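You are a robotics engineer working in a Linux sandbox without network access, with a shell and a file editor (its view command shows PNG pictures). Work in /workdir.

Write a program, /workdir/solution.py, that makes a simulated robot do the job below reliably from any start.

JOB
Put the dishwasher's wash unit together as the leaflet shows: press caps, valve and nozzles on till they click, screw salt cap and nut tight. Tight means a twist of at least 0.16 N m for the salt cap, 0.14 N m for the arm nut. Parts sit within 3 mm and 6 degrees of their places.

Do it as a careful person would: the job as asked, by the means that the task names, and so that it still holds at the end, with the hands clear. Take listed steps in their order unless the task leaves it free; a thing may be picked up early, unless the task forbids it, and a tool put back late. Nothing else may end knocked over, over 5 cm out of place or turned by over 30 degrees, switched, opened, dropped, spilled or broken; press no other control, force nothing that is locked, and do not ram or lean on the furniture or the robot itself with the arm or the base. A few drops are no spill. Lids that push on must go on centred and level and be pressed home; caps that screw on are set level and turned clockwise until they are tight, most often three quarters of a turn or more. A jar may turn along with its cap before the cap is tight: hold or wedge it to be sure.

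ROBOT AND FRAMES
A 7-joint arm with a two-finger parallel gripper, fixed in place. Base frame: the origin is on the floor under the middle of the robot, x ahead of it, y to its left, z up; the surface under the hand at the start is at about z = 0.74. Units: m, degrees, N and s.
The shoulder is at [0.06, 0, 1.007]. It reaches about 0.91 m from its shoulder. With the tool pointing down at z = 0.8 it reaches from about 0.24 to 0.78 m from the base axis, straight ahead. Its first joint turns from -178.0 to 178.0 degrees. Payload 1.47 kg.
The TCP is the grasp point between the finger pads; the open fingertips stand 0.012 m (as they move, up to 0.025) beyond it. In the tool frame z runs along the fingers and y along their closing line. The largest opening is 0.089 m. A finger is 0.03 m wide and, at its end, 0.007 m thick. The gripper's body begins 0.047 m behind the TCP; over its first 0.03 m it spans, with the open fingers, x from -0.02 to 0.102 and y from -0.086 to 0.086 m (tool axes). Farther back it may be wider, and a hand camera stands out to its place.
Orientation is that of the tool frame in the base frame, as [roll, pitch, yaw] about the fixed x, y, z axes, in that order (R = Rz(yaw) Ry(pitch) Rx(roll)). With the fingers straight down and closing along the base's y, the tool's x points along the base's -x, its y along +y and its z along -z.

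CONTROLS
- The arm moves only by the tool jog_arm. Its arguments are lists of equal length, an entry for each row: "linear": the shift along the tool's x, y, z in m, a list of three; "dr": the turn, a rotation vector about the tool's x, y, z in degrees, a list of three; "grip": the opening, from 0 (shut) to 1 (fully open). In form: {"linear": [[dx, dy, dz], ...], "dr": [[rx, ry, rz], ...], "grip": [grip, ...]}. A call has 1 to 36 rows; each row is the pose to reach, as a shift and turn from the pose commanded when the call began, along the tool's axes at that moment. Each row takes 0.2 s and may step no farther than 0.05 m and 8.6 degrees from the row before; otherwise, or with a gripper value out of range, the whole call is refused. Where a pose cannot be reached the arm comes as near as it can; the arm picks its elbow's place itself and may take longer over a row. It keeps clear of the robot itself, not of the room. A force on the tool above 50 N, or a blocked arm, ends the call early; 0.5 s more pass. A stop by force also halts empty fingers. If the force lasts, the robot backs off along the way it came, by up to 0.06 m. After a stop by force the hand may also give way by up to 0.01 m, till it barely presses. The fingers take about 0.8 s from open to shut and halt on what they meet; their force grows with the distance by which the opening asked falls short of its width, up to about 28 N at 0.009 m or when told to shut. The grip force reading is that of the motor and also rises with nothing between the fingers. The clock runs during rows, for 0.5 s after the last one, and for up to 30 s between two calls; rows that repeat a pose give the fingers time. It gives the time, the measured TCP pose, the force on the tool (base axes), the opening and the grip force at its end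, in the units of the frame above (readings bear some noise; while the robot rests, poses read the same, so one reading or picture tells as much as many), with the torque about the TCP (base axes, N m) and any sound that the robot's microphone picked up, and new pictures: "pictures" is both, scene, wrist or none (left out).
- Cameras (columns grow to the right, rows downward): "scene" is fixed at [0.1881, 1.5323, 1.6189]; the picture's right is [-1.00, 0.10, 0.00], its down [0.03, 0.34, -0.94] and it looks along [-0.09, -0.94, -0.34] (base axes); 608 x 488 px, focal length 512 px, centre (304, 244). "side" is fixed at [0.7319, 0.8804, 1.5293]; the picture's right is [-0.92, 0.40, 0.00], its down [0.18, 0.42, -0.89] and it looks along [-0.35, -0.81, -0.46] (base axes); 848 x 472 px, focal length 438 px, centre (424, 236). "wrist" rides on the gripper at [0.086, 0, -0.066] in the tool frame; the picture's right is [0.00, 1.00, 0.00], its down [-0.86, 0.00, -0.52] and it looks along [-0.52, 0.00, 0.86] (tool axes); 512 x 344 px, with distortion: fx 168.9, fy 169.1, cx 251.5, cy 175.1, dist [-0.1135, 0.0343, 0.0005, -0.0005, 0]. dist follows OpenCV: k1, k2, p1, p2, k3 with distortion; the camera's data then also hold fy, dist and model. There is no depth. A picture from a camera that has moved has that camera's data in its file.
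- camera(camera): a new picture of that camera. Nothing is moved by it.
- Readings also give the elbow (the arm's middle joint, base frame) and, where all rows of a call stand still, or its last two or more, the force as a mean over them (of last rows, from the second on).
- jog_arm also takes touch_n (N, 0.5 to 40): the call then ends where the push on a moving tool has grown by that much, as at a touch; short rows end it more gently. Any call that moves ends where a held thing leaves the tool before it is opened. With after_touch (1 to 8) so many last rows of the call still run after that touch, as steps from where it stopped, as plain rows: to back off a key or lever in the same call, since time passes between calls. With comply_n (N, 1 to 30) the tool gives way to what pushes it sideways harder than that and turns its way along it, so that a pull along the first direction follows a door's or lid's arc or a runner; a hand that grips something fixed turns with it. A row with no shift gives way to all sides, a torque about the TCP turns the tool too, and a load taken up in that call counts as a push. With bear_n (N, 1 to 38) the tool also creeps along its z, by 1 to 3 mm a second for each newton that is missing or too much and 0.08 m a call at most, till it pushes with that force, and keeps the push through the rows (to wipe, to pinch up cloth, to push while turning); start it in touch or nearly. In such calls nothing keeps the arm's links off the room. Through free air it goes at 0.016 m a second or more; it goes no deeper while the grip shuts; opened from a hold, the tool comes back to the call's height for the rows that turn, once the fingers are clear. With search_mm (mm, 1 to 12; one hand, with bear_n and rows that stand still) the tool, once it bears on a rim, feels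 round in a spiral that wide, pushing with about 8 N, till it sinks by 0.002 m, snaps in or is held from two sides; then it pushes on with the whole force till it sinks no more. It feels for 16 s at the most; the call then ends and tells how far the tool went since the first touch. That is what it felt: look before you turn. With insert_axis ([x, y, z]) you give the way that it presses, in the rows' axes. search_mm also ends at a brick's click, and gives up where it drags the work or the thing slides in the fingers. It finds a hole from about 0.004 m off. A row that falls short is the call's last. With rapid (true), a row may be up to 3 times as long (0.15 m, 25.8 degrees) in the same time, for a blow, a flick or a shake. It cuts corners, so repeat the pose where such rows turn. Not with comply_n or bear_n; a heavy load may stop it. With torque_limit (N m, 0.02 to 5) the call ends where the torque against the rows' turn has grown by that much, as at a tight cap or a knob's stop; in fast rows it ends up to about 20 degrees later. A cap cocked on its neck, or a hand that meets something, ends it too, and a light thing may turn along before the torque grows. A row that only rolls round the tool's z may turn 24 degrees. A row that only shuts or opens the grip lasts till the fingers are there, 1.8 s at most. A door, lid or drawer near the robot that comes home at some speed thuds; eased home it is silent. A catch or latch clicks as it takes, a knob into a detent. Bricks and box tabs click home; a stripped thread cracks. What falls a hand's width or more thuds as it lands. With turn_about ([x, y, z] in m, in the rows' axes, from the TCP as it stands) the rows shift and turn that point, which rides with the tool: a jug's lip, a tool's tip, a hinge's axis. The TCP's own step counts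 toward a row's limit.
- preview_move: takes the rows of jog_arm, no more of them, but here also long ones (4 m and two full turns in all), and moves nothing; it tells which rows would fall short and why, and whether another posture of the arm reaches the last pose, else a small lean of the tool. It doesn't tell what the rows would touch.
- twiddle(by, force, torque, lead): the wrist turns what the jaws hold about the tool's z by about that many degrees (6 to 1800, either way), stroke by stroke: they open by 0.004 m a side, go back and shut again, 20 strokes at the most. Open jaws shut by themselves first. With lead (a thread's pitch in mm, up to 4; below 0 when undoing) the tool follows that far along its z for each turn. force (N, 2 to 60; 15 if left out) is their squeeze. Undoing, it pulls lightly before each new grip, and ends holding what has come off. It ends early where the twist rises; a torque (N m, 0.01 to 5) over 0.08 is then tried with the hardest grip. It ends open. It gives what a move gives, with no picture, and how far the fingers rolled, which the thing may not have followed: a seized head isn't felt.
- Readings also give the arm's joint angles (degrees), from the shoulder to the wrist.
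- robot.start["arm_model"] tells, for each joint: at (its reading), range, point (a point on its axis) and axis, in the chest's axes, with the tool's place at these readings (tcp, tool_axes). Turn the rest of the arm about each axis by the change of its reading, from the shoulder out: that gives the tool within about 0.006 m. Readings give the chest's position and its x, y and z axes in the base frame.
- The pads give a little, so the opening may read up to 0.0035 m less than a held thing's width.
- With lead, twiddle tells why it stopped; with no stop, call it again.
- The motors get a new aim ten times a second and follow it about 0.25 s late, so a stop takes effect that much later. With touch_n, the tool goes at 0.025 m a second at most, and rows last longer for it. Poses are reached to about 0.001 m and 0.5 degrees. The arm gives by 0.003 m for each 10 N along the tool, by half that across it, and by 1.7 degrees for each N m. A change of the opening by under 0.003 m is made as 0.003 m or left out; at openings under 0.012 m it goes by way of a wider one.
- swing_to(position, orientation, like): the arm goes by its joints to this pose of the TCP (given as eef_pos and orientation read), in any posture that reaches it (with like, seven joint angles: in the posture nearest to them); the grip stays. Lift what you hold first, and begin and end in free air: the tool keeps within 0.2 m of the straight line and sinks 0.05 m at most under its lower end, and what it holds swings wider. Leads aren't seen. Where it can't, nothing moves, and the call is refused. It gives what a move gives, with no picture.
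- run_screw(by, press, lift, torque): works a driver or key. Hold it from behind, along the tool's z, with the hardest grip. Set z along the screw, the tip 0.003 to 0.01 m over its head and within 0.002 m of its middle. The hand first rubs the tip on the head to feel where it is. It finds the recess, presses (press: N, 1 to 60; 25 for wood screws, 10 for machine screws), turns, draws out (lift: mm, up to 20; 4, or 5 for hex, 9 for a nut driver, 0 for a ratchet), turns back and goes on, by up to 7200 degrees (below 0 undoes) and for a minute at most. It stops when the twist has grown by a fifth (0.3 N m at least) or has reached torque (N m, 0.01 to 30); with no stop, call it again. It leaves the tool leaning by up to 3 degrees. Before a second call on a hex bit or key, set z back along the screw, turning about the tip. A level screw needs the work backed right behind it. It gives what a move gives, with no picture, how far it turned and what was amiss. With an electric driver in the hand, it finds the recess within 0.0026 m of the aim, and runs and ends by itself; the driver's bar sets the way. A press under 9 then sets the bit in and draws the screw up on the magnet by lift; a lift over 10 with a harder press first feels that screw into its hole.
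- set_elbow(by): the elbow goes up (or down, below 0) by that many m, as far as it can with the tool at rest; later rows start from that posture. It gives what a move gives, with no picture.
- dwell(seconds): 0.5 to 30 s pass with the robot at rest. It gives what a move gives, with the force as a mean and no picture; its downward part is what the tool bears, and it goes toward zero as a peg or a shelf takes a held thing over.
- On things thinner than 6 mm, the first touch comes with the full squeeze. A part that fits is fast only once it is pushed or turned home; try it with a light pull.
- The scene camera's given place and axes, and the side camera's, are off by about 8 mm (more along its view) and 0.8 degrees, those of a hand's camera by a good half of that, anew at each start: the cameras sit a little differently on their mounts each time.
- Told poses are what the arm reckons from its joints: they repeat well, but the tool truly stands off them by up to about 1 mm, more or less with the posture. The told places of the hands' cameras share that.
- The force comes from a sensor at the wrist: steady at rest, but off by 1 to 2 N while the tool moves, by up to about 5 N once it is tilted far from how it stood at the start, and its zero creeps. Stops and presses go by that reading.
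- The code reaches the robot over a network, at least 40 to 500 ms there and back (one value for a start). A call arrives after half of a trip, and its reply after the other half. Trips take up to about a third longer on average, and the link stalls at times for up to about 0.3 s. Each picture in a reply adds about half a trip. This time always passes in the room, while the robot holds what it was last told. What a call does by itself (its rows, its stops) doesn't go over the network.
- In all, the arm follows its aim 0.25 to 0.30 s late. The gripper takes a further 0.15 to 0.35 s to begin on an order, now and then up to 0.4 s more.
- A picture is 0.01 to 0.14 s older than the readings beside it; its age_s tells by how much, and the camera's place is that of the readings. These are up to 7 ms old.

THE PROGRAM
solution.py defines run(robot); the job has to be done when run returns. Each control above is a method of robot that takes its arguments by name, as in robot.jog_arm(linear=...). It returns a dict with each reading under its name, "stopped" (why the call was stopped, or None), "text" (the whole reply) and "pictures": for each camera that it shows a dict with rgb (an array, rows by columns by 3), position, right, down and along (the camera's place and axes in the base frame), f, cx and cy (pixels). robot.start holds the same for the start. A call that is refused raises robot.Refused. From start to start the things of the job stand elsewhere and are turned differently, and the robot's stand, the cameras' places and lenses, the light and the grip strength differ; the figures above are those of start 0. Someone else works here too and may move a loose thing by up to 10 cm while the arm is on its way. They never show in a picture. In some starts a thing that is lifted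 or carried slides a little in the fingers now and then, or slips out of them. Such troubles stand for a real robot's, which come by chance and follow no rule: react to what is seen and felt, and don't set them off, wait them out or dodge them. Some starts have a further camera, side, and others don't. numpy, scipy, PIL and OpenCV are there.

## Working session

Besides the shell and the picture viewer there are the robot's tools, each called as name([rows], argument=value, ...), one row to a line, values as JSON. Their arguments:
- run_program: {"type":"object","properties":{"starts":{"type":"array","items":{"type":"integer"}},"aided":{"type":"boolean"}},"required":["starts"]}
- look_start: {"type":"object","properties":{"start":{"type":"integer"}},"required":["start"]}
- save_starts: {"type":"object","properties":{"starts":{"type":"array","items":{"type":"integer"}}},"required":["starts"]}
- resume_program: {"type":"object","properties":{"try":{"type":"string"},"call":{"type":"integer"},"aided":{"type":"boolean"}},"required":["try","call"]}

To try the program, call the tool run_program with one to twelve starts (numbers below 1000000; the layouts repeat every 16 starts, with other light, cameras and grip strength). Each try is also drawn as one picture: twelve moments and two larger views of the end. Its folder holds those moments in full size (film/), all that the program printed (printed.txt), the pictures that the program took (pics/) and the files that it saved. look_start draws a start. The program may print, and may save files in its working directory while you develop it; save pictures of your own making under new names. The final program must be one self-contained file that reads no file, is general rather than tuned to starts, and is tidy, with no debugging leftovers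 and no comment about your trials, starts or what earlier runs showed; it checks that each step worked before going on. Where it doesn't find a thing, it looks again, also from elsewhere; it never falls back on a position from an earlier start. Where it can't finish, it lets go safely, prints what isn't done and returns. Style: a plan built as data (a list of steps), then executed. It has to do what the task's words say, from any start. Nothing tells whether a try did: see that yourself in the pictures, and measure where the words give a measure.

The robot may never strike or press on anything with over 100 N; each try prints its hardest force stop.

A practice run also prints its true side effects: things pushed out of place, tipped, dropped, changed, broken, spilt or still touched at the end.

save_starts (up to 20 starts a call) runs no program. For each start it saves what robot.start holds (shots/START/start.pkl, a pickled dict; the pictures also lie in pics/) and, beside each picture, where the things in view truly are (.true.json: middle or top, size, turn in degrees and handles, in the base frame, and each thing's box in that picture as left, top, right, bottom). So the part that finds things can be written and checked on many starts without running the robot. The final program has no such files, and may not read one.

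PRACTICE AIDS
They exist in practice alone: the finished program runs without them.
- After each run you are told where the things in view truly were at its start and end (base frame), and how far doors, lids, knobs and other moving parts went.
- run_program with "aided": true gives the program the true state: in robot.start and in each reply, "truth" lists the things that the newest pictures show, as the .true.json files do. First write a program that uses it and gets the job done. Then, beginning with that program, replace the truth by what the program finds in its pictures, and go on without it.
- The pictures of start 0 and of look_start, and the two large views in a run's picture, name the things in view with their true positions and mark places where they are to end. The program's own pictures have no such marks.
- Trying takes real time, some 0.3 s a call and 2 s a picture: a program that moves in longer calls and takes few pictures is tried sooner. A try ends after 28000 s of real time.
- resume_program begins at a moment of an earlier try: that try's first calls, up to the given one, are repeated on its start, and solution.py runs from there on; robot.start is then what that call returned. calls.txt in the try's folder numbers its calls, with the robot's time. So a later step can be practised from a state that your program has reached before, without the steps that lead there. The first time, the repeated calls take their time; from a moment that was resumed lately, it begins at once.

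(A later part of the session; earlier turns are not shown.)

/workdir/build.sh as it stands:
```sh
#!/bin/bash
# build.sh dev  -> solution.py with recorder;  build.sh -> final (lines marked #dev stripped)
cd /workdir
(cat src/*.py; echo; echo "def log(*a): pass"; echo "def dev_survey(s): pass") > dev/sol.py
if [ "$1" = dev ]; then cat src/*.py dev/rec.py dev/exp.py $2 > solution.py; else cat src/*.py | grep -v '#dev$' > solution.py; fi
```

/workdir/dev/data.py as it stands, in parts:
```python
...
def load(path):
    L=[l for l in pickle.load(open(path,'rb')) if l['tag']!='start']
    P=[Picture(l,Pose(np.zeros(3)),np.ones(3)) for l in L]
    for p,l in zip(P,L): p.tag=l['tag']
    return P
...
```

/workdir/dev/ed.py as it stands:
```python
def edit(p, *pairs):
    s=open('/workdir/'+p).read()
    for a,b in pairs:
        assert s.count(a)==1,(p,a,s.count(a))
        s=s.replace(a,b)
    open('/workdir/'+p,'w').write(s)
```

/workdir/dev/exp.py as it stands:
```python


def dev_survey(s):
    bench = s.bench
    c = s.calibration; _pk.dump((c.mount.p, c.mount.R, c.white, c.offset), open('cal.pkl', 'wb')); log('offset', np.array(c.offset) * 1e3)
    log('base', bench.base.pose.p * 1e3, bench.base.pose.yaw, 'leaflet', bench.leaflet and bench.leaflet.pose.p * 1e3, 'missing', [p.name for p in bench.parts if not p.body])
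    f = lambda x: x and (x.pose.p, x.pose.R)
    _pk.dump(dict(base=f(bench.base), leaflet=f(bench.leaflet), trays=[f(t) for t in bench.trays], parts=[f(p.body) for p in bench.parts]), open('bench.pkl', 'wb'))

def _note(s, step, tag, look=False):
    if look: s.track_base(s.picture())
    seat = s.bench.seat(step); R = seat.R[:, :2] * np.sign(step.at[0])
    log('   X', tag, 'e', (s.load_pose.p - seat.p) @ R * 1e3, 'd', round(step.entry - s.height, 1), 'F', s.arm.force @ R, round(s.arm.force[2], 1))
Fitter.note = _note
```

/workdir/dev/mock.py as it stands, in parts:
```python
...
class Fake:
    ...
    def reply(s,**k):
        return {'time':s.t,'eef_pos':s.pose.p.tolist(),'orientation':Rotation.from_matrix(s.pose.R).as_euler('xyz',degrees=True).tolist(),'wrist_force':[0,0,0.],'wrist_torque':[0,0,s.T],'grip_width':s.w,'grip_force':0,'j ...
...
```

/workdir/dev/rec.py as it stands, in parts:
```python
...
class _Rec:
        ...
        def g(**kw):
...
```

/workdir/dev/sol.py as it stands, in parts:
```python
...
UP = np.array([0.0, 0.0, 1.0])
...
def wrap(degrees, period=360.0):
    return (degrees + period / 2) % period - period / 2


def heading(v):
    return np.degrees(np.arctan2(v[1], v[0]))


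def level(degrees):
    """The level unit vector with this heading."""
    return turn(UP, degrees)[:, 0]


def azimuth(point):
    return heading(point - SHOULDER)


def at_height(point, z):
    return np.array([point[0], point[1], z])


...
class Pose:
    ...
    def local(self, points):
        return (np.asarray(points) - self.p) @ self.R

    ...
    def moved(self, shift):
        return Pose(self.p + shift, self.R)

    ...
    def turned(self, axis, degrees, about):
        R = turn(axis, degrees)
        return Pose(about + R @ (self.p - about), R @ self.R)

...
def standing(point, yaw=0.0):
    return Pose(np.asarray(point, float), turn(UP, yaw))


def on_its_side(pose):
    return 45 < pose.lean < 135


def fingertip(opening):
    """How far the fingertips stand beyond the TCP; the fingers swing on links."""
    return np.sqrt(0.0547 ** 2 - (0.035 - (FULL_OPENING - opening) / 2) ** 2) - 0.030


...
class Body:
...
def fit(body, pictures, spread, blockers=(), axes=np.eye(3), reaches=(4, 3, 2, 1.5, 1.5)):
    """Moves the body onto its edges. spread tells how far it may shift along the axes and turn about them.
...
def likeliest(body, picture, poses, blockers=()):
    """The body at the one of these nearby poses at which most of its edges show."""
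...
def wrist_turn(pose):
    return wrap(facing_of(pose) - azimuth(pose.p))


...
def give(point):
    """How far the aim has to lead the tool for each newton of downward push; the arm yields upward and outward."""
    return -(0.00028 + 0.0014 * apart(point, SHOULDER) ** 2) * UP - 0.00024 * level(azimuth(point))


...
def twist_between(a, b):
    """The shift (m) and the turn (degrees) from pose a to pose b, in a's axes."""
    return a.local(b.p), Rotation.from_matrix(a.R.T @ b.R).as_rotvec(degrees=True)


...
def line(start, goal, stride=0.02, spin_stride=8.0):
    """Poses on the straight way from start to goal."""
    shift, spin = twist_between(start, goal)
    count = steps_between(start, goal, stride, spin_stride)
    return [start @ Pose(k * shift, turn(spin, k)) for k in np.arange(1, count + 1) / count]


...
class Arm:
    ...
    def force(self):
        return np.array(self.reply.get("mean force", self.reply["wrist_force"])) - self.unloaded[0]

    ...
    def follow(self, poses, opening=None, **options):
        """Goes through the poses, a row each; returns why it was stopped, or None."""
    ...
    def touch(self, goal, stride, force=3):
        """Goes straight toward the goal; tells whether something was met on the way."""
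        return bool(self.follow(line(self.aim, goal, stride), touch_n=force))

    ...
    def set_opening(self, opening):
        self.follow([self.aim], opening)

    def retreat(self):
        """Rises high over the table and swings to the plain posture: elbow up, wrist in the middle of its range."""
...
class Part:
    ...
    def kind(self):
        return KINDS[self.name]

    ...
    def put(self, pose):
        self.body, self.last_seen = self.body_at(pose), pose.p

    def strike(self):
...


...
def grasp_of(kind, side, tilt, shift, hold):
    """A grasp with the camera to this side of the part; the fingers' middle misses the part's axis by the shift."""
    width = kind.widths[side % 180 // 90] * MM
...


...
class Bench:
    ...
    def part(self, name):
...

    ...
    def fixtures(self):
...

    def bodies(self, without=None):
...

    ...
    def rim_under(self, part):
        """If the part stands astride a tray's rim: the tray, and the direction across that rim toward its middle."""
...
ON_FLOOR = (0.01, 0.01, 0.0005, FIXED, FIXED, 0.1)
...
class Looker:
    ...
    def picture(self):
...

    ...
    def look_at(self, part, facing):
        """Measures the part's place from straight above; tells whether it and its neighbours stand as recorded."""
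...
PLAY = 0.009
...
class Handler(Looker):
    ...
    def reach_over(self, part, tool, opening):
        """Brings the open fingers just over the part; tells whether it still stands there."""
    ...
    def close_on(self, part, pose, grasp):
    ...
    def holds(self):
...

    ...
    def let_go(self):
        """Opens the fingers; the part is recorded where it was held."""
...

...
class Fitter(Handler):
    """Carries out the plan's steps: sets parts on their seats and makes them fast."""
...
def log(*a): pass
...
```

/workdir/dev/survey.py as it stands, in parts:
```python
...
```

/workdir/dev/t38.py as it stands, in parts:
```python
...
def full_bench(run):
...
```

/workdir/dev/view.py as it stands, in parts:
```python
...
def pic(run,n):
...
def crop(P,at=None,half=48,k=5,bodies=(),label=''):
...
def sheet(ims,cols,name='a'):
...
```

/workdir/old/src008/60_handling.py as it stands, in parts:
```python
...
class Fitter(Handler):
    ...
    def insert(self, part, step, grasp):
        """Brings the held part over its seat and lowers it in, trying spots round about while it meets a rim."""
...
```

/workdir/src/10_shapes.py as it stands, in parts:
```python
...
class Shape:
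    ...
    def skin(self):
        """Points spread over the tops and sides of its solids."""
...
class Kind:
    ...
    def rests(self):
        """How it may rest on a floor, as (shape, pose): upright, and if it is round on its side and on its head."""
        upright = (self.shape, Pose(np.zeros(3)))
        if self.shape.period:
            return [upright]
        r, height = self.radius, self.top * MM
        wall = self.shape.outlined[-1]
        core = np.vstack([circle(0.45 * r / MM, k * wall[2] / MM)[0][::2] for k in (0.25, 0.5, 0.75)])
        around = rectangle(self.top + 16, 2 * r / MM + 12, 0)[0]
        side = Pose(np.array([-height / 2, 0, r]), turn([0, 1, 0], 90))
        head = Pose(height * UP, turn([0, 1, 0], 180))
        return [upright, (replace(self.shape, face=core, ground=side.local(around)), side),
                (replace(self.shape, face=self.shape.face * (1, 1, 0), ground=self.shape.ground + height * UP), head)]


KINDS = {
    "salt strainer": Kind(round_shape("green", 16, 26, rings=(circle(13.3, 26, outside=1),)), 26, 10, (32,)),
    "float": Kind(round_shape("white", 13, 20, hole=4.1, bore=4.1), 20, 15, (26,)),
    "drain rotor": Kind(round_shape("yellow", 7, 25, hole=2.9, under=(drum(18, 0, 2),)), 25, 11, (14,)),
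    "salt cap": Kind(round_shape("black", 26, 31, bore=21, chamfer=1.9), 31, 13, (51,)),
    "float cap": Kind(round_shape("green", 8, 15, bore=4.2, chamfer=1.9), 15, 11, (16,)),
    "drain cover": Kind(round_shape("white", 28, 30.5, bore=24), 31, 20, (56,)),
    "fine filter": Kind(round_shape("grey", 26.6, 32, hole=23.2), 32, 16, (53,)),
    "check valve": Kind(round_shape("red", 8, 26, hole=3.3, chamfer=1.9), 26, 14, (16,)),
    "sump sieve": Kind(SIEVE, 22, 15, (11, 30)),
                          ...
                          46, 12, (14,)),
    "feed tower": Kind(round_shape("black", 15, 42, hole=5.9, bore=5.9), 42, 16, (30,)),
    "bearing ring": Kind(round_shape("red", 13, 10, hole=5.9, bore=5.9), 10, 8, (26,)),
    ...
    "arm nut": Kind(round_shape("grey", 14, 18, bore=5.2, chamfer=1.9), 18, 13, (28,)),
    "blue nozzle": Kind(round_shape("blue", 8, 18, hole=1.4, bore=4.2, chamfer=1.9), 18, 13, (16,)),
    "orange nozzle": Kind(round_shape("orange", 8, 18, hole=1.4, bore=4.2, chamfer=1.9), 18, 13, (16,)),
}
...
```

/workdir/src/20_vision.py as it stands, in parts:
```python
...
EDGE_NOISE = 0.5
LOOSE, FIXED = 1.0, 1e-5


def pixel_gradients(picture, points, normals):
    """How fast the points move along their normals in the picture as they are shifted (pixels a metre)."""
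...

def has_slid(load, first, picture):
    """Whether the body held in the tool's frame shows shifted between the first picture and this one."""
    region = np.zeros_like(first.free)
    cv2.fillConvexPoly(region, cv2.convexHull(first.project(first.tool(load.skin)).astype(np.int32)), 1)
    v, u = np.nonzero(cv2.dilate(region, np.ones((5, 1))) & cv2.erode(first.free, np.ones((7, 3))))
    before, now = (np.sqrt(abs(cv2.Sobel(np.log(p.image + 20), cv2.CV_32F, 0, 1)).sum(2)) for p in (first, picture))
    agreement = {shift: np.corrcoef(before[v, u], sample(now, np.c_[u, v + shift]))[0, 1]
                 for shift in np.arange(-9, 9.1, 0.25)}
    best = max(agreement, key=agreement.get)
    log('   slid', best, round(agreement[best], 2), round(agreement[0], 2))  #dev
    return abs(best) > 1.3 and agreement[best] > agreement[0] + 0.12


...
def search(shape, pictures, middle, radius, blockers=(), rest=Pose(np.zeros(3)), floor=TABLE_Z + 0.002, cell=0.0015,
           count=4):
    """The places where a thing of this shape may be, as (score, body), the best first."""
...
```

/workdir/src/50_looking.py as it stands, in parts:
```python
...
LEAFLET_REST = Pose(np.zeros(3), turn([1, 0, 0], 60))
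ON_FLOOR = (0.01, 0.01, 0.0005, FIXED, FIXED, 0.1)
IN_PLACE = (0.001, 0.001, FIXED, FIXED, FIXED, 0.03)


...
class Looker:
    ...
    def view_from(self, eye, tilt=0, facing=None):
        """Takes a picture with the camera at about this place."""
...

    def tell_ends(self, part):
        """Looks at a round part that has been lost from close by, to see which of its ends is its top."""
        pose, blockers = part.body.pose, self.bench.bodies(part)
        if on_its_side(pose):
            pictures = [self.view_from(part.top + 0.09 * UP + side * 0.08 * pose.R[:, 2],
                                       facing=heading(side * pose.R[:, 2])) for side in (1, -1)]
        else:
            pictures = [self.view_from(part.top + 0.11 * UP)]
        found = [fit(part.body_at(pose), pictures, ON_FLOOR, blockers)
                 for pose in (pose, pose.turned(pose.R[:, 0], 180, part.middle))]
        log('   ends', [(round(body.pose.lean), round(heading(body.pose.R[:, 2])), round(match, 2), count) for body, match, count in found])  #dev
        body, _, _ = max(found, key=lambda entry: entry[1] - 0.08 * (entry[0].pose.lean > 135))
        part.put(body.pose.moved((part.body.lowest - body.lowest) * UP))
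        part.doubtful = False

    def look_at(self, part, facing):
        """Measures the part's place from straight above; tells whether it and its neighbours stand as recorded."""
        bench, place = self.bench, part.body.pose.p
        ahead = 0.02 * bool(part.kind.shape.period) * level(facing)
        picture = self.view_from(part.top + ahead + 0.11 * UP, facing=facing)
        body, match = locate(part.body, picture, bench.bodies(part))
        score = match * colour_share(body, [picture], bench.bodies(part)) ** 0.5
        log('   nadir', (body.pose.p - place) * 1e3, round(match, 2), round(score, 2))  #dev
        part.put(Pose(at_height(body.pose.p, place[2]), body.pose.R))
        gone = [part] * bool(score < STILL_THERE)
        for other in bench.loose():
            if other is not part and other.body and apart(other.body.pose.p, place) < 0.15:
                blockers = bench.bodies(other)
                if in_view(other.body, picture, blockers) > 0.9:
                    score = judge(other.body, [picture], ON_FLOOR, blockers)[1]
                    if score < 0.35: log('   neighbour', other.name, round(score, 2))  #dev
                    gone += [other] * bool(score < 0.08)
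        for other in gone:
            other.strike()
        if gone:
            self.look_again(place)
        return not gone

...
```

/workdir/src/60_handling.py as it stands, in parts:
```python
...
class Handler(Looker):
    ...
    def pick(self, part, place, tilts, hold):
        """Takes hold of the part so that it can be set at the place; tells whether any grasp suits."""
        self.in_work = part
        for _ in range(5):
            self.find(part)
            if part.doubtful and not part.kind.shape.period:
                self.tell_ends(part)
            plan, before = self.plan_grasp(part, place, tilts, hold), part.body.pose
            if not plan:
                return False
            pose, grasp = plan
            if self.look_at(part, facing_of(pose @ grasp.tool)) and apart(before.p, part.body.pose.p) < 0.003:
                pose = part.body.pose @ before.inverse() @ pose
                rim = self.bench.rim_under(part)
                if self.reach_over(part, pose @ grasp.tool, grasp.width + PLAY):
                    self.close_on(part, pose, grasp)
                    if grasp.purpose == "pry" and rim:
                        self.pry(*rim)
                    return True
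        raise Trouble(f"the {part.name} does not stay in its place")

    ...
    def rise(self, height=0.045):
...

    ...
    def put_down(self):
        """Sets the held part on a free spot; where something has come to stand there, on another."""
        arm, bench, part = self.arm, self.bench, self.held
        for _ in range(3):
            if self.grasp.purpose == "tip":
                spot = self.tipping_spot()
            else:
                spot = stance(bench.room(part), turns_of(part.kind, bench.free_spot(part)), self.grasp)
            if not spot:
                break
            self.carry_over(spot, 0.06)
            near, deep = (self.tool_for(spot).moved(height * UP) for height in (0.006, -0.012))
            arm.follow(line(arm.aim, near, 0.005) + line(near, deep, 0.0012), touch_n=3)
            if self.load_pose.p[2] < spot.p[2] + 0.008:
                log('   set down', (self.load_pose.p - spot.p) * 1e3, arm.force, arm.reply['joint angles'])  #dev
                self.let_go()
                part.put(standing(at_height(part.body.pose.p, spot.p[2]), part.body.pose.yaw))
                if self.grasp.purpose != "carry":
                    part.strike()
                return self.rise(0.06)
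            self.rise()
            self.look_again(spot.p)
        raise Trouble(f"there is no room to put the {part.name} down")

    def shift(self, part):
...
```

View /workdir/pics/a.png

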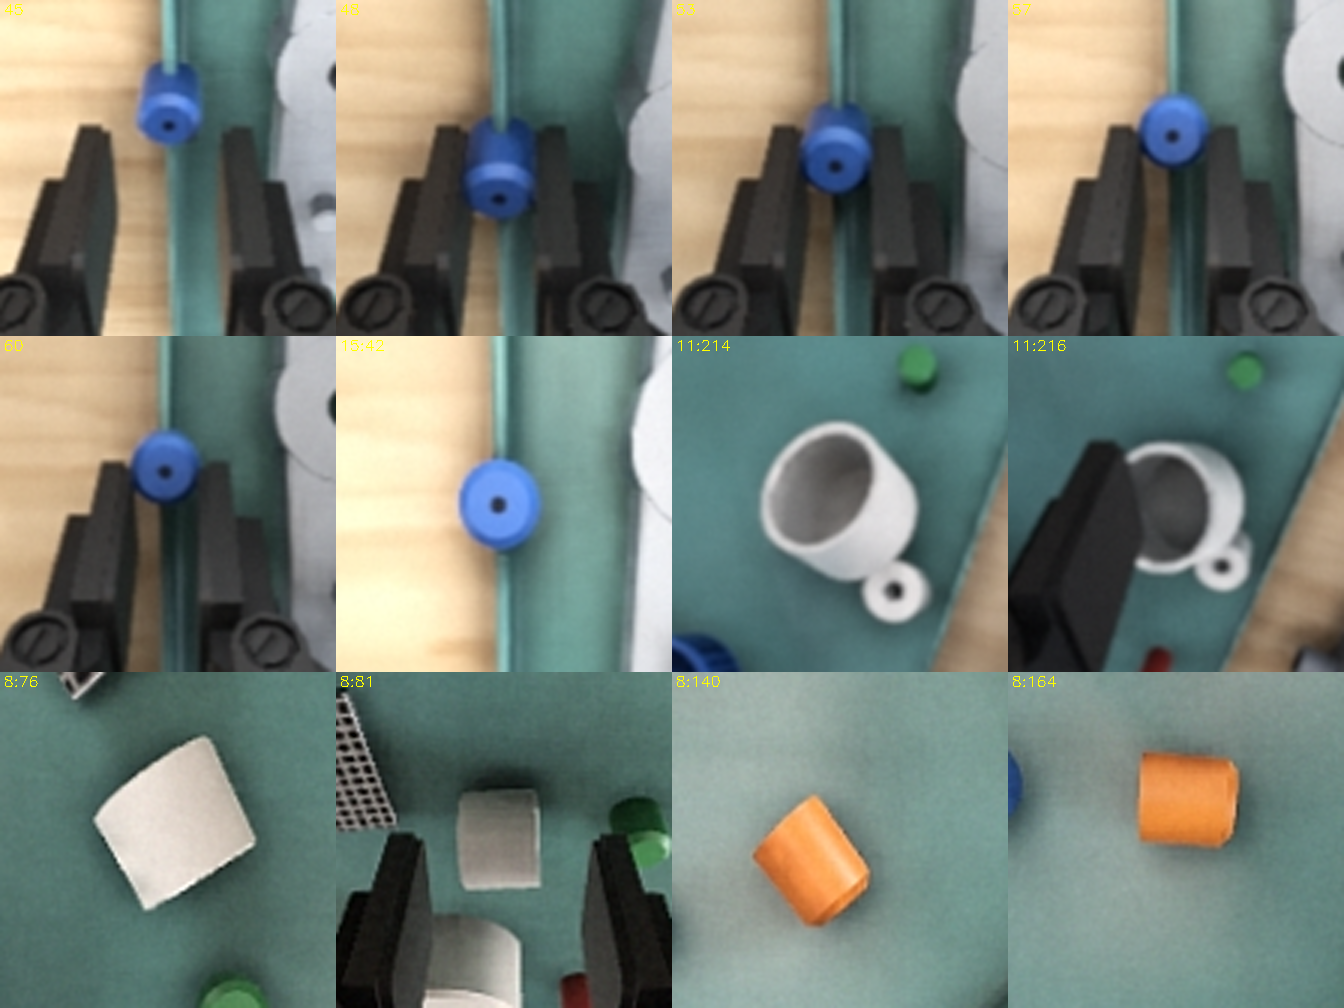

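```bash
cd /workdir/runs && grep -E '^  #(4[5-9]|5[0-2]) ' 012_start11/log.txt | cut -c1-420; echo; grep -E '^  #(16[3-8]) ' 012_start8/log.txt | cut -c1-420; grep -E '^  #(149|15[0-2]) ' 012_start2/log.txt | cut -c1-220
cd /workdir/dev && cat > t40.py <<'E'
from survey import *
from t38 import full_bench
def resting(kind, picture, middle, floor, blockers):
    steps = np.arange(-0.008, 0.0081, 0.0008)
    found = []
    for k,(shape, rest) in enumerate(kind.rests[:2]):
        if k: shape=replace(shape,outlined=shape.drums)
        else: shape=replace(shape,edges=(),details=())
        for yaw in range(0, 360, 12) if on_its_side(rest) else [0]:
            pose = standing(at_height(middle, floor), yaw) @ rest
            body = likeliest(Body(shape, pose), picture, [pose.moved((x, y, 0)) for x in steps for y in steps], blockers)
            found.append(fit(body, [picture], ON_FLOOR, blockers, reaches=(3,2,1.5,1.5)))
    return found
T=[(10,60,'blue nozzle',631,19),(10,94,'salt cap',273,629),(10,142,'salt cap',260,626),(10,122,'salt cap',259,627),(11,87,'check valve',205,490),(11,152,'check valve',206,490),(11,67,'check valve',209,493),(11,132,'check valve',209,489),
(12,60,'float cap',239,550),(12,86,'fine filter',52,474),(12,106,'fine filter',83,486),(14,72,'feed tower',707,146),(14,92,'feed tower',662,127),(14,114,'arm nut',686,56),(2,76,'salt strainer',651,-19),(2,96,'salt strainer',657,14),(8,76,'float',324,566),(8,140,'orange nozzle',653,-25),(8,164,'orange nozzle',669,-18)]
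ims=[]
for s,n,name,x,y in T:
    P=pic(f'012_start{s}',n);k=KINDS[name];m=at_height(P.camera.p,.744)+[.003,-.002,0]
    f=resting(k,P,m,.744,[]);g=sorted(f[1:],key=lambda e:-e[1])
    other=next(e for e in g+[g[-1]] if abs(wrap(heading(e[0].pose.R[:,2])-heading(g[0][0].pose.R[:,2]),180))>25)
    print(s,n,name,'stand %.2f'%f[0][1],'lying %.2f h%.0f'%(g[0][1],heading(g[0][0].pose.R[:,2])),'other %.2f'%other[1])
    b=max(f,key=lambda e:e[1])[0];ims.append(crop(P,b.skin.mean(0),half=56,k=2,bodies=[b],label=f'{s}:{n}'))
sheet(ims,5)
E
time python3 t40.py
```

```text
  #45 t127 jog_arm 1  p[220.0, 519.2, 776.2] F[0.0, 0.5, 0.3] Tz0.00 w16.0/28 j3,7 133,-22
  #46 picture
  #47 t134 jog_arm 17  p[204.4, 496.3, 832.8] F[0.2, -1.0, -0.3] Tz0.10 w16.0/27 j3,7 115,86 out of reach, approached as far as the arm can: row 12 (row 12: the arm would meet the robot's body; short by 0.004 m and 8.0 degrees)
  #48 t142 jog_arm 11  p[196.0, 484.5, 833.3] F[0.4, -1.8, -0.6] Tz0.26 w16.0/28 j3,7 136,156
  #49 t146 jog_arm 27 {'touch_n': 3} p[195.6, 485.0, 774.0] F[0.2, -1.7, -0.2] Tz0.22 w16.0/28 j3,7 157,164 stopped in row 18: the force on the tool changed by as much as was asked; the commanded pose now lies on the row's line, as far along as the tool got
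  #50 t148 jog_arm 1  p[195.7, 485.0, 774.0] F[0.2, -1.6, -0.4] Tz0.22 w24.9/0 j3,7 157,164
  #51 t149 jog_arm 5  p[195.9, 484.1, 834.1] F[0.3, -1.3, -0.7] Tz0.18 w24.9/0 j3,7 149,155
  #52 t152 jog_arm 9  p[196.4, 483.1, 1119.5] F[0.3, -1.5, -0.7] Tz0.21 w24.9/0 j3,7 153,103

  #163 t397 jog_arm 10  p[604.2, -73.3, 803.8] F[-0.5, 0.4, 0.0] Tz-0.01 w25.2/0 j3,7 -47,110
  #164 picture
  #165 t399 jog_arm 6  p[625.3, -57.7, 822.7] F[-0.2, 0.4, 0.3] Tz0.00 w25.2/0 j3,7 -49,123 out of reach, approached as far as the arm can: row 2 (row 2: the arm is stretched; short by 0.006 m and 0.0 degrees)
  #166 t400 jog_arm 1  p[625.3, -57.7, 822.0] F[0.1, 0.0, 0.2] Tz0.00 w25.2/0 j3,7 -49,123
  #167 t402 jog_arm 5  p[623.5, -58.4, 857.2] F[-0.1, 0.2, 0.4] Tz0.00 w25.2/0 j3,7 -60,123 out of reach, approached as far as the arm can: row 4 (row 4: joint 6 at its end (1 is at the shoulder); short by 0.01 m and 1.0 degrees)
  #168 t403 jog_arm 8  p[623.0, -57.5, 881.8] F[-0.1, 0.6, 0.6] Tz-0.01 w25.2/0 j3,7 -63,123 out of reach, approached as far as the arm can: row 1 (row 1: joint 6 at its end (1 is at the shoulder); short by 0.009 m and 1.0 degrees)
  #149 picture
  #150 t358 jog_arm 7 {'touch_n': 4} p[196.0, 515.8, 796.1] F[0.0, 0.0, -0.5] Tz0.02 w53.2/0 j3,7 149,-13
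  #151 t360 jog_arm 1  p[196.9, 518.2, 801.2] F[0.1, -0.4, 6.8] Tz0.03 w13.7/28 j3,7 149,-13
  #152 t362 jog_arm 1  p[196.7, 517.9, 801.6] F[-0.5, -0.1, 1.2] Tz0.02 w22.4/0 j3,7 149,-13
10 60 blue nozzle stand 0.60 lying 0.90 h-78 other 0.62
10 94 salt cap stand 0.62 lying 0.42 h49 other 0.35
10 142 salt cap stand 0.92 lying 0.41 h50 other 0.38
10 122 salt cap stand 0.42 lying 0.72 h146 other 0.41
11 87 check valve stand 1.00 lying 0.46 h-108 other 0.46
11 152 check valve stand 1.00 lying 0.44 h-94 other 0.41
11 67 check valve stand 0.55 lying 0.92 h-147 other 0.69
11 132 check valve stand 0.35 lying 0.89 h33 other 0.63
12 60 float cap stand 0.73 lying 0.78 h-6 other 0.73
12 86 fine filter stand 0.40 lying 0.48 h12 other 0.40
12 106 fine filter stand 1.00 lying 0.27 h-118 other 0.26
14 72 feed tower stand 0.30 lying 1.00 h82 other 0.31
14 92 feed tower stand 1.00 lying 0.30 h108 other 0.27
14 114 arm nut stand 0.46 lying 0.64 h92 other 0.42
2 76 salt strainer stand 0.33 lying 0.83 h86 other 0.62
2 96 salt strainer stand 0.88 lying 0.52 h-168 other 0.50
8 76 float stand 0.34 lying 0.57 h-133 other 0.57
8 140 orange nozzle stand 0.45 lying 0.96 h-143 other 0.72
8 164 orange nozzle stand 0.50 lying 0.86 h-53 other 0.67
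real	0m9.222s
user	0m8.663s
sys	0m0.161s
```

View /workdir/pics/a.png

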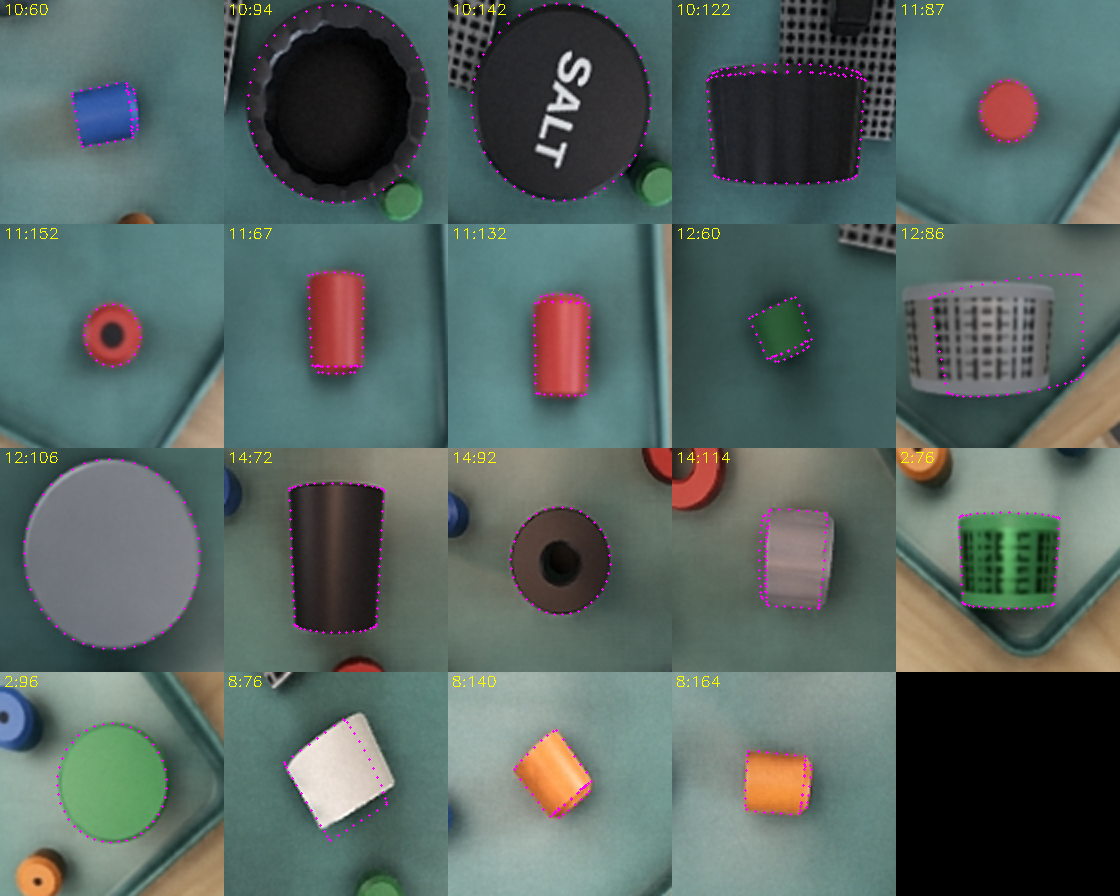

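```bash
cd /workdir && cat > /tmp/e.py <<'E'
import sys; sys.path.insert(0,'/workdir/dev')
from ed import edit
edit('src/10_shapes.py',("""        return [upright, (replace(self.shape, face=core, ground=side.local(around)), side),""",
"""        return [upright, (replace(self.shape, outlined=self.shape.drums, face=core, ground=side.local(around)), side),"""))
edit('src/20_vision.py',("""def has_slid(load""","""def posture(kind, pictures, place, blockers):
    \"\"\"How a round part rests near this place, from close pictures, the first from above: its body and its match.\"\"\"
    steps, found = np.arange(-0.01, 0.0101, 0.0008), []
    for shape, rest in kind.rests:
        for yaw in range(0, 360, 12) if on_its_side(rest) else [0]:
            pose = standing(place, yaw) @ rest
            poses = [pose.moved((x, y, 0)) for x in steps for y in steps]
            found.append(fit(likeliest(Body(shape, pose), pictures[0], poses, blockers), pictures, ON_FLOOR, blockers))
    lying = on_its_side(max(found, key=lambda entry: entry[1])[0].pose)
    found = [entry for entry in found if on_its_side(entry[0].pose) == lying]
    return max(found, key=lambda entry: (entry[1] - 0.5) * entry[2] + 4 * (entry[0].pose.lean < 45))[:2]


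def has_slid(load"""),
("""LOOSE, FIXED = 1.0, 1e-5
""","""LOOSE, FIXED = 1.0, 1e-5
ON_FLOOR = (0.01, 0.01, 0.0005, FIXED, FIXED, 0.1)
IN_PLACE = (0.001, 0.001, FIXED, FIXED, FIXED, 0.03)
"""))
s=open('/workdir/src/50_looking.py').read()
a=s.index('    def tell_ends'); b=s.index('    def look_at')
s=s[:a]+'''    def examine(self, part):
        """Looks at a round part that has been lost from close by, to see whether it has fallen over, and which way."""
        blockers, floor = self.bench.bodies(part), part.body.lowest
        pictures = [self.view_from(part.top + 0.11 * UP)]
        body, match = posture(part.kind, pictures, at_height(part.middle, floor), blockers)
        log('   examined', round(body.pose.lean), round(heading(body.pose.R[:, 2])), round(match, 2))  #dev
        if body.pose.lean > 45 or match < 0.7:
            sides = heading(body.pose.R[:, 2]) + np.arange(0, 360, 90)
            pictures += [self.view_from(part.top + 0.09 * UP + 0.07 * level(side), facing=side) for side in sides]
            body, match = posture(part.kind, pictures, at_height(part.middle, floor), blockers)
            log('   examined', round(body.pose.lean), round(heading(body.pose.R[:, 2])), round(match, 2))  #dev
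        part.put(body.pose.moved((floor - body.lowest) * UP))
        part.doubtful = False

'''+s[b:]
s=s.replace("""ON_FLOOR = (0.01, 0.01, 0.0005, FIXED, FIXED, 0.1)
IN_PLACE = (0.001, 0.001, FIXED, FIXED, FIXED, 0.03)
""","")
open('/workdir/src/50_looking.py','w').write(s)
edit('src/60_handling.py',("self.tell_ends(part)","self.examine(part)"),
("""                if self.grasp.purpose != "carry":
                    part.strike()
                return self.rise(0.06)""","""                self.rise(0.06)
                if self.grasp.purpose != "carry":
                    part.strike()
                    arm.retreat()
                return"""))
E
python3 /tmp/e.py && sed -i 's/tell_ends/examine/g' dev/exp2.py && ./build.sh dev dev/exp2.py && cd dev && cat > t40.py <<'E'
from survey import *
from t38 import full_bench
T=[(10,[60],'blue nozzle',631,19,'L'),(10,[94],'salt cap',273,629,'I'),(10,[142],'salt cap',260,626,'U'),(10,[122,118,120],'salt cap',259,627,'L146'),(11,[87],'check valve',205,490,'I'),(11,[152],'check valve',206,490,'U'),(11,[67,63,65],'check valve',209,493,'L-147'),(11,[132,126,128],'check valve',209,489,'L33'),
(12,[60],'float cap',239,550,'L'),(12,[86,82,84],'fine filter',52,474,'L-176'),(12,[106],'fine filter',83,486,'I'),(12,[152],'fine filter',83,486,'U'),(14,[72,68,70],'feed tower',707,146,'L'),(14,[92],'feed tower',662,127,'U'),(14,[114],'arm nut',686,56,'L'),(2,[76,72,74],'salt strainer',651,-19,'L-93'),(2,[96],'salt strainer',657,14,'I'),(2,[144],'salt strainer',655,9,'U'),(8,[76,70,72],'float',324,566,'L'),(8,[140,136,138],'orange nozzle',653,-25,'L'),(8,[164,160,162],'orange nozzle',669,-18,'L'),
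(10,[40],'blue nozzle',0,0,'U'),(12,[40],'float cap',0,0,'U'),(14,[94],'arm nut',0,0,'U'),(8,[116],'orange nozzle',0,0,'U'),(8,[42],'float',0,0,'U'),(11,[202],'drain cover',0,0,'U'),(2,[146],'coarse filter',0,0,'U')]
for s,ns,name,x,y,t in T:
    P=[pic(f'012_start{s}',n) for n in ns];k=KINDS[name];m=np.array([x,y,744])/1e3 if x else at_height(P[0].camera.p,.744)
    o=''
    for pp in ([P[:1],P] if len(P)>1 else [P]):
        b,mt=posture(k,pp,m,[]);o+=' | lean %.0f h%.0f %.2f'%(b.pose.lean,heading(b.pose.R[:,2]),mt)
    print(s,ns,name,t,o)
b=full_bench('012_start11');P=[pic('012_start11',n) for n in (214,216,218,220)]
for shape,rest in KINDS['drain cover'].rests:
    print([(round(sc,2),bd.skin.mean(0)*1e3,round(bd.lowest*1e3),round(heading(bd.pose.R[:,2]))) for sc,bd in search(shape,P,np.array([.27,.58,.74]),.26,b.fixtures(),rest)])
E
time python3 t40.py
```

```text
10 [60] blue nozzle L  | lean 90 h-79 0.90
10 [94] salt cap I  | lean 180 h12 0.79
10 [142] salt cap U  | lean 0 h-54 0.90
10 [122, 118, 120] salt cap L146  | lean 90 h-108 0.26 | lean 90 h-121 0.19
11 [87] check valve I  | lean 180 h-140 1.00
11 [152] check valve U  | lean 0 h86 0.87
11 [67, 63, 65] check valve L-147  | lean 90 h-147 0.90 | lean 90 h-147 0.74
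11 [132, 126, 128] check valve L33  | lean 90 h33 0.89 | lean 90 h32 0.90
12 [60] float cap L  | lean 90 h173 0.79
12 [86, 82, 84] fine filter L-176  | lean 90 h-176 0.98 | lean 90 h-176 0.79
12 [106] fine filter I  | lean 180 h94 1.00
12 [152] fine filter U  | lean 0 h119 1.00
14 [72, 68, 70] feed tower L  | lean 90 h82 1.00 | lean 90 h82 0.92
14 [92] feed tower U  | lean 0 h110 0.91
14 [114] arm nut L  | lean 90 h92 0.64
2 [76, 72, 74] salt strainer L-93  | lean 90 h96 0.55 | lean 90 h170 0.49
2 [96] salt strainer I  | lean 180 h-128 0.90
2 [144] salt strainer U  | lean 0 h-35 1.00
8 [76, 70, 72] float L  | lean 90 h136 1.00 | lean 90 h135 0.97
8 [140, 136, 138] orange nozzle L  | lean 90 h-143 0.98 | lean 90 h-143 0.96
8 [164, 160, 162] orange nozzle L  | lean 90 h-53 0.86 | lean 90 h-53 0.68
10 [40] blue nozzle U  | lean 0 h105 0.98
12 [40] float cap U  | lean 0 h-104 0.89
14 [94] arm nut U  | lean 0 h137 0.98
8 [116] orange nozzle U  | lean 0 h148 0.94
8 [42] float U  | lean 0 h123 1.00
11 [202] drain cover U  | lean 0 h43 1.00
2 [146] coarse filter U  | lean 0 h-68 1.00
[(np.float64(0.35), array([523.16, 663.01, 756.75]), 742, -120), (np.float64(0.29), array([386.23, 807.54, 756.97]), 742, 107), (np.float64(0.28), array([456.35, 734.09, 758.62]), 743, -157), (np.float64(0.26), array([272.32, 577.46, 760.34]), 745, -133)]
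[(np.float64(0.32), array([509.5 , 683.51, 765.83]), 738, 132), (np.float64(0.32), array([526.85, 657.48, 771.66]), 744, 132), (np.float64(0.3), array([441.94, 747.23, 768.79]), 741, 137), (np.float64(0.27), array([521.18, 660.05, 768.72]), 741, 148)]
[(np.float64(0.24), array([381.1 , 813.99, 756.88]), 742, 106), (np.float64(0.22), array([272.4 , 577.49, 760.32]), 745, 33), (np.float64(0.19), array([518.13, 661.27, 757.37]), 742, 61), (np.float64(0.17), array([501.74, 674.06, 759.58]), 744, -146)]
real	0m35.269s
user	0m33.181s
sys	0m0.724s
```

```bash
cd /workdir && cat > dev/exp3.py <<'E'

class _Done(BaseException): pass
def _pry_trials(f):
    import random, os
    b, arm = f.bench, f.arm
    part = next(p for p in b.parts if b.rim_under(p)); log('cwd', os.getcwd())
    arm.retreat()
    def take(across, hold):
        for _ in range(2): f.look_at(part, azimuth(part.top))
        tray, inward = b.rim_under(part)
        opts = [standing(part.body.pose.p, heading(inward) + s) for s in ((90, -90) if across else (0, 180))]
        g = grasp_of(part.kind, 0, 0, 0, hold)
        pose = min(opts, key=lambda p: abs(wrist_turn(p @ g.tool)))
        f.reach_over(part, pose @ g.tool, g.width + PLAY); f.close_on(part, pose, g)
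        return arm.aim, inward, np.cross(UP, inward)
    def go(rows, tag):
        stop = arm.follow(line(arm.aim, rows[0], 0.002, 3) + rows[1:] + rows[-1:] * 2)
        log('   P', tag, 'F', arm.force, 'T', np.array(arm.reply['wrist_torque']), 'w', round(arm.opening * 1e3, 1), stop or '')
    def free(pose):
        go([pose.moved(0.012 * UP)], 'lift'); f.picture()
        return arm.force[2] > -1.0 and f.holds()
    def back(start):
        arm.follow(line(arm.aim, start.moved(0.012 * UP), 0.003, 3)) if twist_between(arm.aim, start)[1].any() else 0
        arm.touch(start, 0.002); f.let_go(); f.rise()
        part.put(standing(at_height(part.body.pose.p, 0.744), 0))
    def A():
        start, inward, along = take(True, 16.5)
        heel = start([0, 0, fingertip(0.016)]) + 0.015 * inward
        go([start.moved(8 * give(heel))], 'press')
        for a in (8, 16, 24, 28):
            go([start.turned(along, k, heel).moved(8 * give(heel)) for k in (a - 4, a - 2, a)], f'tip {a}'); f.picture()
        return free(start.turned(along, 28, heel)) or back(start)
    def B():
        start, inward, along = take(True, 8.5)
        up = start.moved(0.005 * UP); go([up], 'hang')
        for a in (6, -6, 10, -10):
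            go([up.turned(UP, a, up.p)], f'twist {a}'); f.picture()
        if abs(arm.twist) > 0:
            go([up.turned(UP, 8 * np.sin(k * np.pi / 2), up.p) for k in range(33)], 'wiggle'); f.picture()
        return free(start) or back(start)
    def C():
        start, inward, along = take(True, 14)
        c = at_height(start.p, 0.748); lift = 0.004 * UP
        for a in (8, 16, 24, 0, 24, 0):
            go([start.turned(along, a, c).moved(lift)], f'rock {a}'); f.picture()
        return free(start) or back(start)
    def D():
        start, inward, along = take(False, 8.5)
        c = at_height(start.p, 0.748); lift = 0.004 * UP
        for a in (8, 16, 0, -16, 0):
            go([start.turned(inward, a, c).moved(lift)], f'rock along {a}'); f.picture()
        return free(start) or back(start)
    order = [A, C, D, B]; k = int(np.argmin([abs(_first[0] - x) for x in _known])) if min(abs(_first[0] - x) for x in _known) < 1e-3 else None
    if k is None: random.seed(int(_first[0] * 1e4)); order = random.choice([[D, B, A, C], [B, D, C, A]])
    elif k == 1: order = [C, A, B, D]
    for fn in order:
        log('=====', 'pry', fn.__name__)
        try:
            if fn(): log('   FREE'); break
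        except Trouble as t:
            log('   TROUBLE', t); f.held = f.load = None; arm.set_opening(0.026); f.rise(); arm.retreat()
    raise _Done
_known = [KNOWN]
_perform = Fitter.perform
def _capped(s, step):
    if s.arm.reply['time'] > 1750: log('   CAPPED'); raise _Done
    _perform(s, step)
    if step.action == 'survey' and any(s.bench.rim_under(p) for p in s.bench.parts): _pry_trials(s)
Fitter.perform = _capped
_run0 = _run
def _run(robot):
    global _first; _first = robot.start['eef_pos']
    try: _run0(robot)
    except _Done: pass
E
head -3 runs/012_start15/calls.txt | cut -c1-300; python3 - <<'E'
import pickle,glob
for s in (15,31):
    print(s, glob.glob(f'/workdir/shots/{s}/start.pkl') and pickle.load(open(f'/workdir/shots/{s}/start.pkl','rb'))['eef_pos'], open(f'/workdir/runs/012_start{s}/log.txt').readlines()[1][:120])
E
```

```text
1 1.6 s jog_arm
2 5.3 s swing_to
3 7.8 s jog_arm
15 [0.4513, 0.0046, 0.9944]   #1 t2 jog_arm 4  p[450.9, 4.6, 1120.0] F[-0.1, 0.1, -0.1] Tz0.00 w88.7/0 j3,7 -54,-149

31 []   #1 t1 jog_arm 4  p[441.3, 239.4, 1119.9] F[-0.2, -0.1, -0.1] Tz0.00 w88.9/0 j3,7 0,-148
```

save_starts(starts=[31,47,63])

```text
shots/31: start.pkl, pics/000_scene.true.json, pics/000_wrist.true.json, pics/000_side.true.json
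shots/47: start.pkl, pics/000_scene.true.json, pics/000_wrist.true.json, pics/000_side.true.json
shots/63: start.pkl, pics/000_scene.true.json, pics/000_wrist.true.json, pics/000_side.true.json
```

```bash
cd /workdir && python3 - <<'E'
import pickle
xs=[pickle.load(open(f'/workdir/shots/{s}/start.pkl','rb'))['eef_pos'][0] for s in (15,31,47,63)];print(xs)
s=open('dev/exp3.py').read()
a=s.index("    order = [A, C, D, B]");b=s.index("    for fn in order")
s=s[:a]+"    order = [[A, C, D, B], [C, A, B, D], [D, B, A, C], [B, D, C, A]][int(np.argmin([abs(_first[0] - x) for x in _known]))]\n"+s[b:]
s=s.replace('[KNOWN]',repr([float(x) for x in xs]))
open('dev/exp3.py','w').write(s)
E
./build.sh dev dev/exp3.py && python3 -c "import ast;ast.parse(open('solution.py').read())" && python3 -m pyflakes solution.py 2>/dev/null | head; cat dev/mock.py | head -60
```

```text
[0.4513, 0.4414, 0.4577, 0.4619]
import sys,pickle,time,os,glob
os.makedirs('/tmp/mock',exist_ok=True);os.chdir('/tmp/mock')
sys.path.insert(0,'/workdir')
import solution as S
from solution import *
class Fake:
    class Refused(Exception):pass
    def __init__(s):
        s.pose=Pose(np.array([.45,.2,1.0]),tool_axes(30));s.w=.0888;s.t=0;s.T=0;s.start=s.reply();s.width=0;s.n=0;s.stuck=0
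    def reply(s,**k):
        return {'time':s.t,'eef_pos':s.pose.p.tolist(),'orientation':Rotation.from_matrix(s.pose.R).as_euler('xyz',degrees=True).tolist(),'wrist_force':[0,0,0.],'wrist_torque':[0,0,s.T],'grip_width':s.w,'grip_force':0,'joint angles':[0]*7,'text':'','stopped':None,**k}
    def swing_to(s,position,orientation,like):
        s.pose=Pose(np.array(position),Rotation.from_euler('xyz',orientation,degrees=True).as_matrix());s.t+=3;return s.reply()
    def jog_arm(s,linear,dr,grip,**o):
        assert 1<=len(linear)<=36
        a=s.pose;prev=a;F=s.F;st=s.step;s.n+=1;stop=None;text=''
        for l,r in zip(linear,dr):
            p=a@Pose(np.array(l),turn(r,1));sh,sp=twist_between(prev,p)
            assert np.linalg.norm(sh)<=.05 and np.linalg.norm(sp)<=8.6,(sh,sp)
            if overreach(p)>.006 or abs(wrist_turn(p))>160: print('   UNREACH',st,overreach(p),wrist_turn(p))
            s.t+=.2
            if o.get('touch_n')==3 and sh[2]>1e-4:
                if F.held:
                    foot=(p@F.load.pose).p;lim=over_deck(foot,st.rest+(3 if not s.stuck and st.rest<st.entry and s.n%4==0 else 0))[2] if F.bench.on_base(foot) else .744
                    if foot[2]<lim: p=p.moved((lim-foot[2])*UP);stop='touch';s.stuck=1
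                elif s.w<.002 and p([0,0,fingertip(0)])[2]<over_deck(p.p,st.rest+KINDS[st.part].top+2)[2]: stop='touch';s.click=2
            prev=p
            if stop:break
        s.click=getattr(s,'click',0)-1
        if s.click==0:text='heard: snap'
        s.pose=prev;s.w=max(grip[-1]*.0888,s.width if grip[-1]==0 and (F.held or s.closing) else 0);s.t+=.7
        if 'torque_limit' in o and F.held.turned+280>360*(st.rest-st.home)/st.pitch: stop='torque';s.T=.12
        elif s.T: s.T=s.T+.03 if grip[-1]==0 else 0
        return s.reply(text=text,stopped=stop)
def patch(fake,d):
    def survey(s,step):
        fake.F=s;s.arm.retreat()
        B=s.bench;B.base=Body(BASE,Pose(at_height(d['base'][0],.74),d['base'][1]));B.leaflet=Body(LEAFLET,Pose(*d['leaflet']));B.trays=[Body(TRAY,Pose(*t)) for t in d['trays']]
        for p,x in zip(B.parts,d['parts']):p.put(Pose(*x))
    L=S.Looker
    L.survey=survey;L.picture=lambda s:None
    def look_at(s,part,facing): s.view_from(part.top+UP*.11,facing=facing);return True
    def track(s,p):
        sp=s.bench.part('spray arm')
        if fake.step.action=='align' and not hasattr(fake,'al'): fake.al=1;sp.put(standing(sp.body.pose.p,sp.body.pose.yaw+20))
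        return True
    L.look_at=look_at;L.track_base=track;S.has_slid=lambda *a:False;L.check=lambda s,p:0;S.locate=lambda b,p,bl:(b,1);S.in_view=lambda *a:0
    L.look_again=lambda s,m,*a:s.view_around(m)
    S.Fitter.push_in=lambda *a:True
    if not hasattr(S.Handler,'_c'): S.Handler._c=S.Handler.close_on;S.Fitter._p=S.Fitter.perform
    def perform(s,step): fake.step=step;fake.stuck=0;fake.closing=0;S.Fitter._p(s,step)
    S.Fitter.perform=perform
    def close_on(s,part,pose,grasp):
        fake.width=grasp.width;fake.closing=1;S.Handler._c(s,part,pose,grasp);fake.closing=0
        gap=s.bench.room(part).shaft(pose@grasp.tool,hand_shape(grasp.width+PLAY),.04);tilt=180-grasp.tool.lean
        if gap<.004 or tilt>1 or abs(grasp.tool.p[0])>.002: print(f'   {part.name} gap {gap*1e3:.1f} tilt {tilt:.0f} x {grasp.tool.p[0]*1e3:.0f};',end='')
    S.Handler.close_on=close_on
S.log=lambda *a:print('\n',*a) if 'TROUBLE' in str(a[0]) or 'Traceback' in str(a[0]) or os.environ.get('V') else None
for s in sys.argv[1:]:
    f=Fake();patch(f,pickle.load(open(f'/workdir/dev/benches/{s}.pkl','rb')));t=time.time();print('layout',s,end='');S._run(f);print('  sim',round(f.t),'calls',f.n,'cpu',round(time.time()-t))
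```

```bash
cd /workdir && sed -i 's/S.locate=lambda b,p,bl:(b,1)/S.locate=lambda b,p,bl,**k:(b,1)/' dev/mock.py && ./build.sh dev && ls dev/benches && (timeout 500 python3 dev/mock.py 2 9 & timeout 500 python3 dev/mock.py 12 4; wait) 2>&1 | cut -c1-900; ./build.sh dev dev/exp3.py
```

```text
0.pkl
1.pkl
10.pkl
11.pkl
12.pkl
13.pkl
14.pkl
15.pkl
2.pkl
3.pkl
6.pkl
7.pkl
8.pkl
9.pkl
layout 12   salt cap gap 33.4 tilt 20 x -8;The wash unit is put together.
  sim 811 calls 349 cpu 14
Traceback (most recent call last):
  File "/workdir/dev/mock.py", line 60, in <module>
    f=Fake();patch(f,pickle.load(open(f'/workdir/dev/benches/{s}.pkl','rb')));t=time.time();print('layout',s,end='');S._run(f);print('  sim',round(f.t),'calls',f.n,'cpu',round(time.time()-t))
                                 ~~~~^^^^^^^^^^^^^^^^^^^^^^^^^^^^^^^^^^^^^^
FileNotFoundError: [Errno 2] No such file or directory: '/workdir/dev/benches/4.pkl'
layout 2   salt strainer gap 8.8 tilt 0 x 5;   salt cap gap 16.6 tilt 15 x -6;   sump sieve gap 33.7 tilt 10 x 0;The wash unit is put together.
  sim 860 calls 368 cpu 17
layout 9   salt strainer gap 20.5 tilt 10 x -4;   drain rotor gap 17.9 tilt 10 x -4;   salt cap gap 20.5 tilt 10 x -4;   float cap gap 17.8 tilt 10 x -4;   sump sieve gap 34.1 tilt 32 x 0;   sump sieve gap 20.4 tilt 5 x -2;   blue nozzle gap 1.3 tilt 5 x -11;   UNREACH press the blue nozzle 0.0068356670199285485 0.0
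   UNREACH press the blue nozzle 0.0068356670199285485 0.0
   UNREACH press the blue nozzle 0.006527106280446726 0.0
   UNREACH press the blue nozzle 0.006221787764557285 0.0
   orange nozzle gap 5.8 tilt 15 x -6;The wash unit is put together.
  sim 852 calls 379 cpu 21
```

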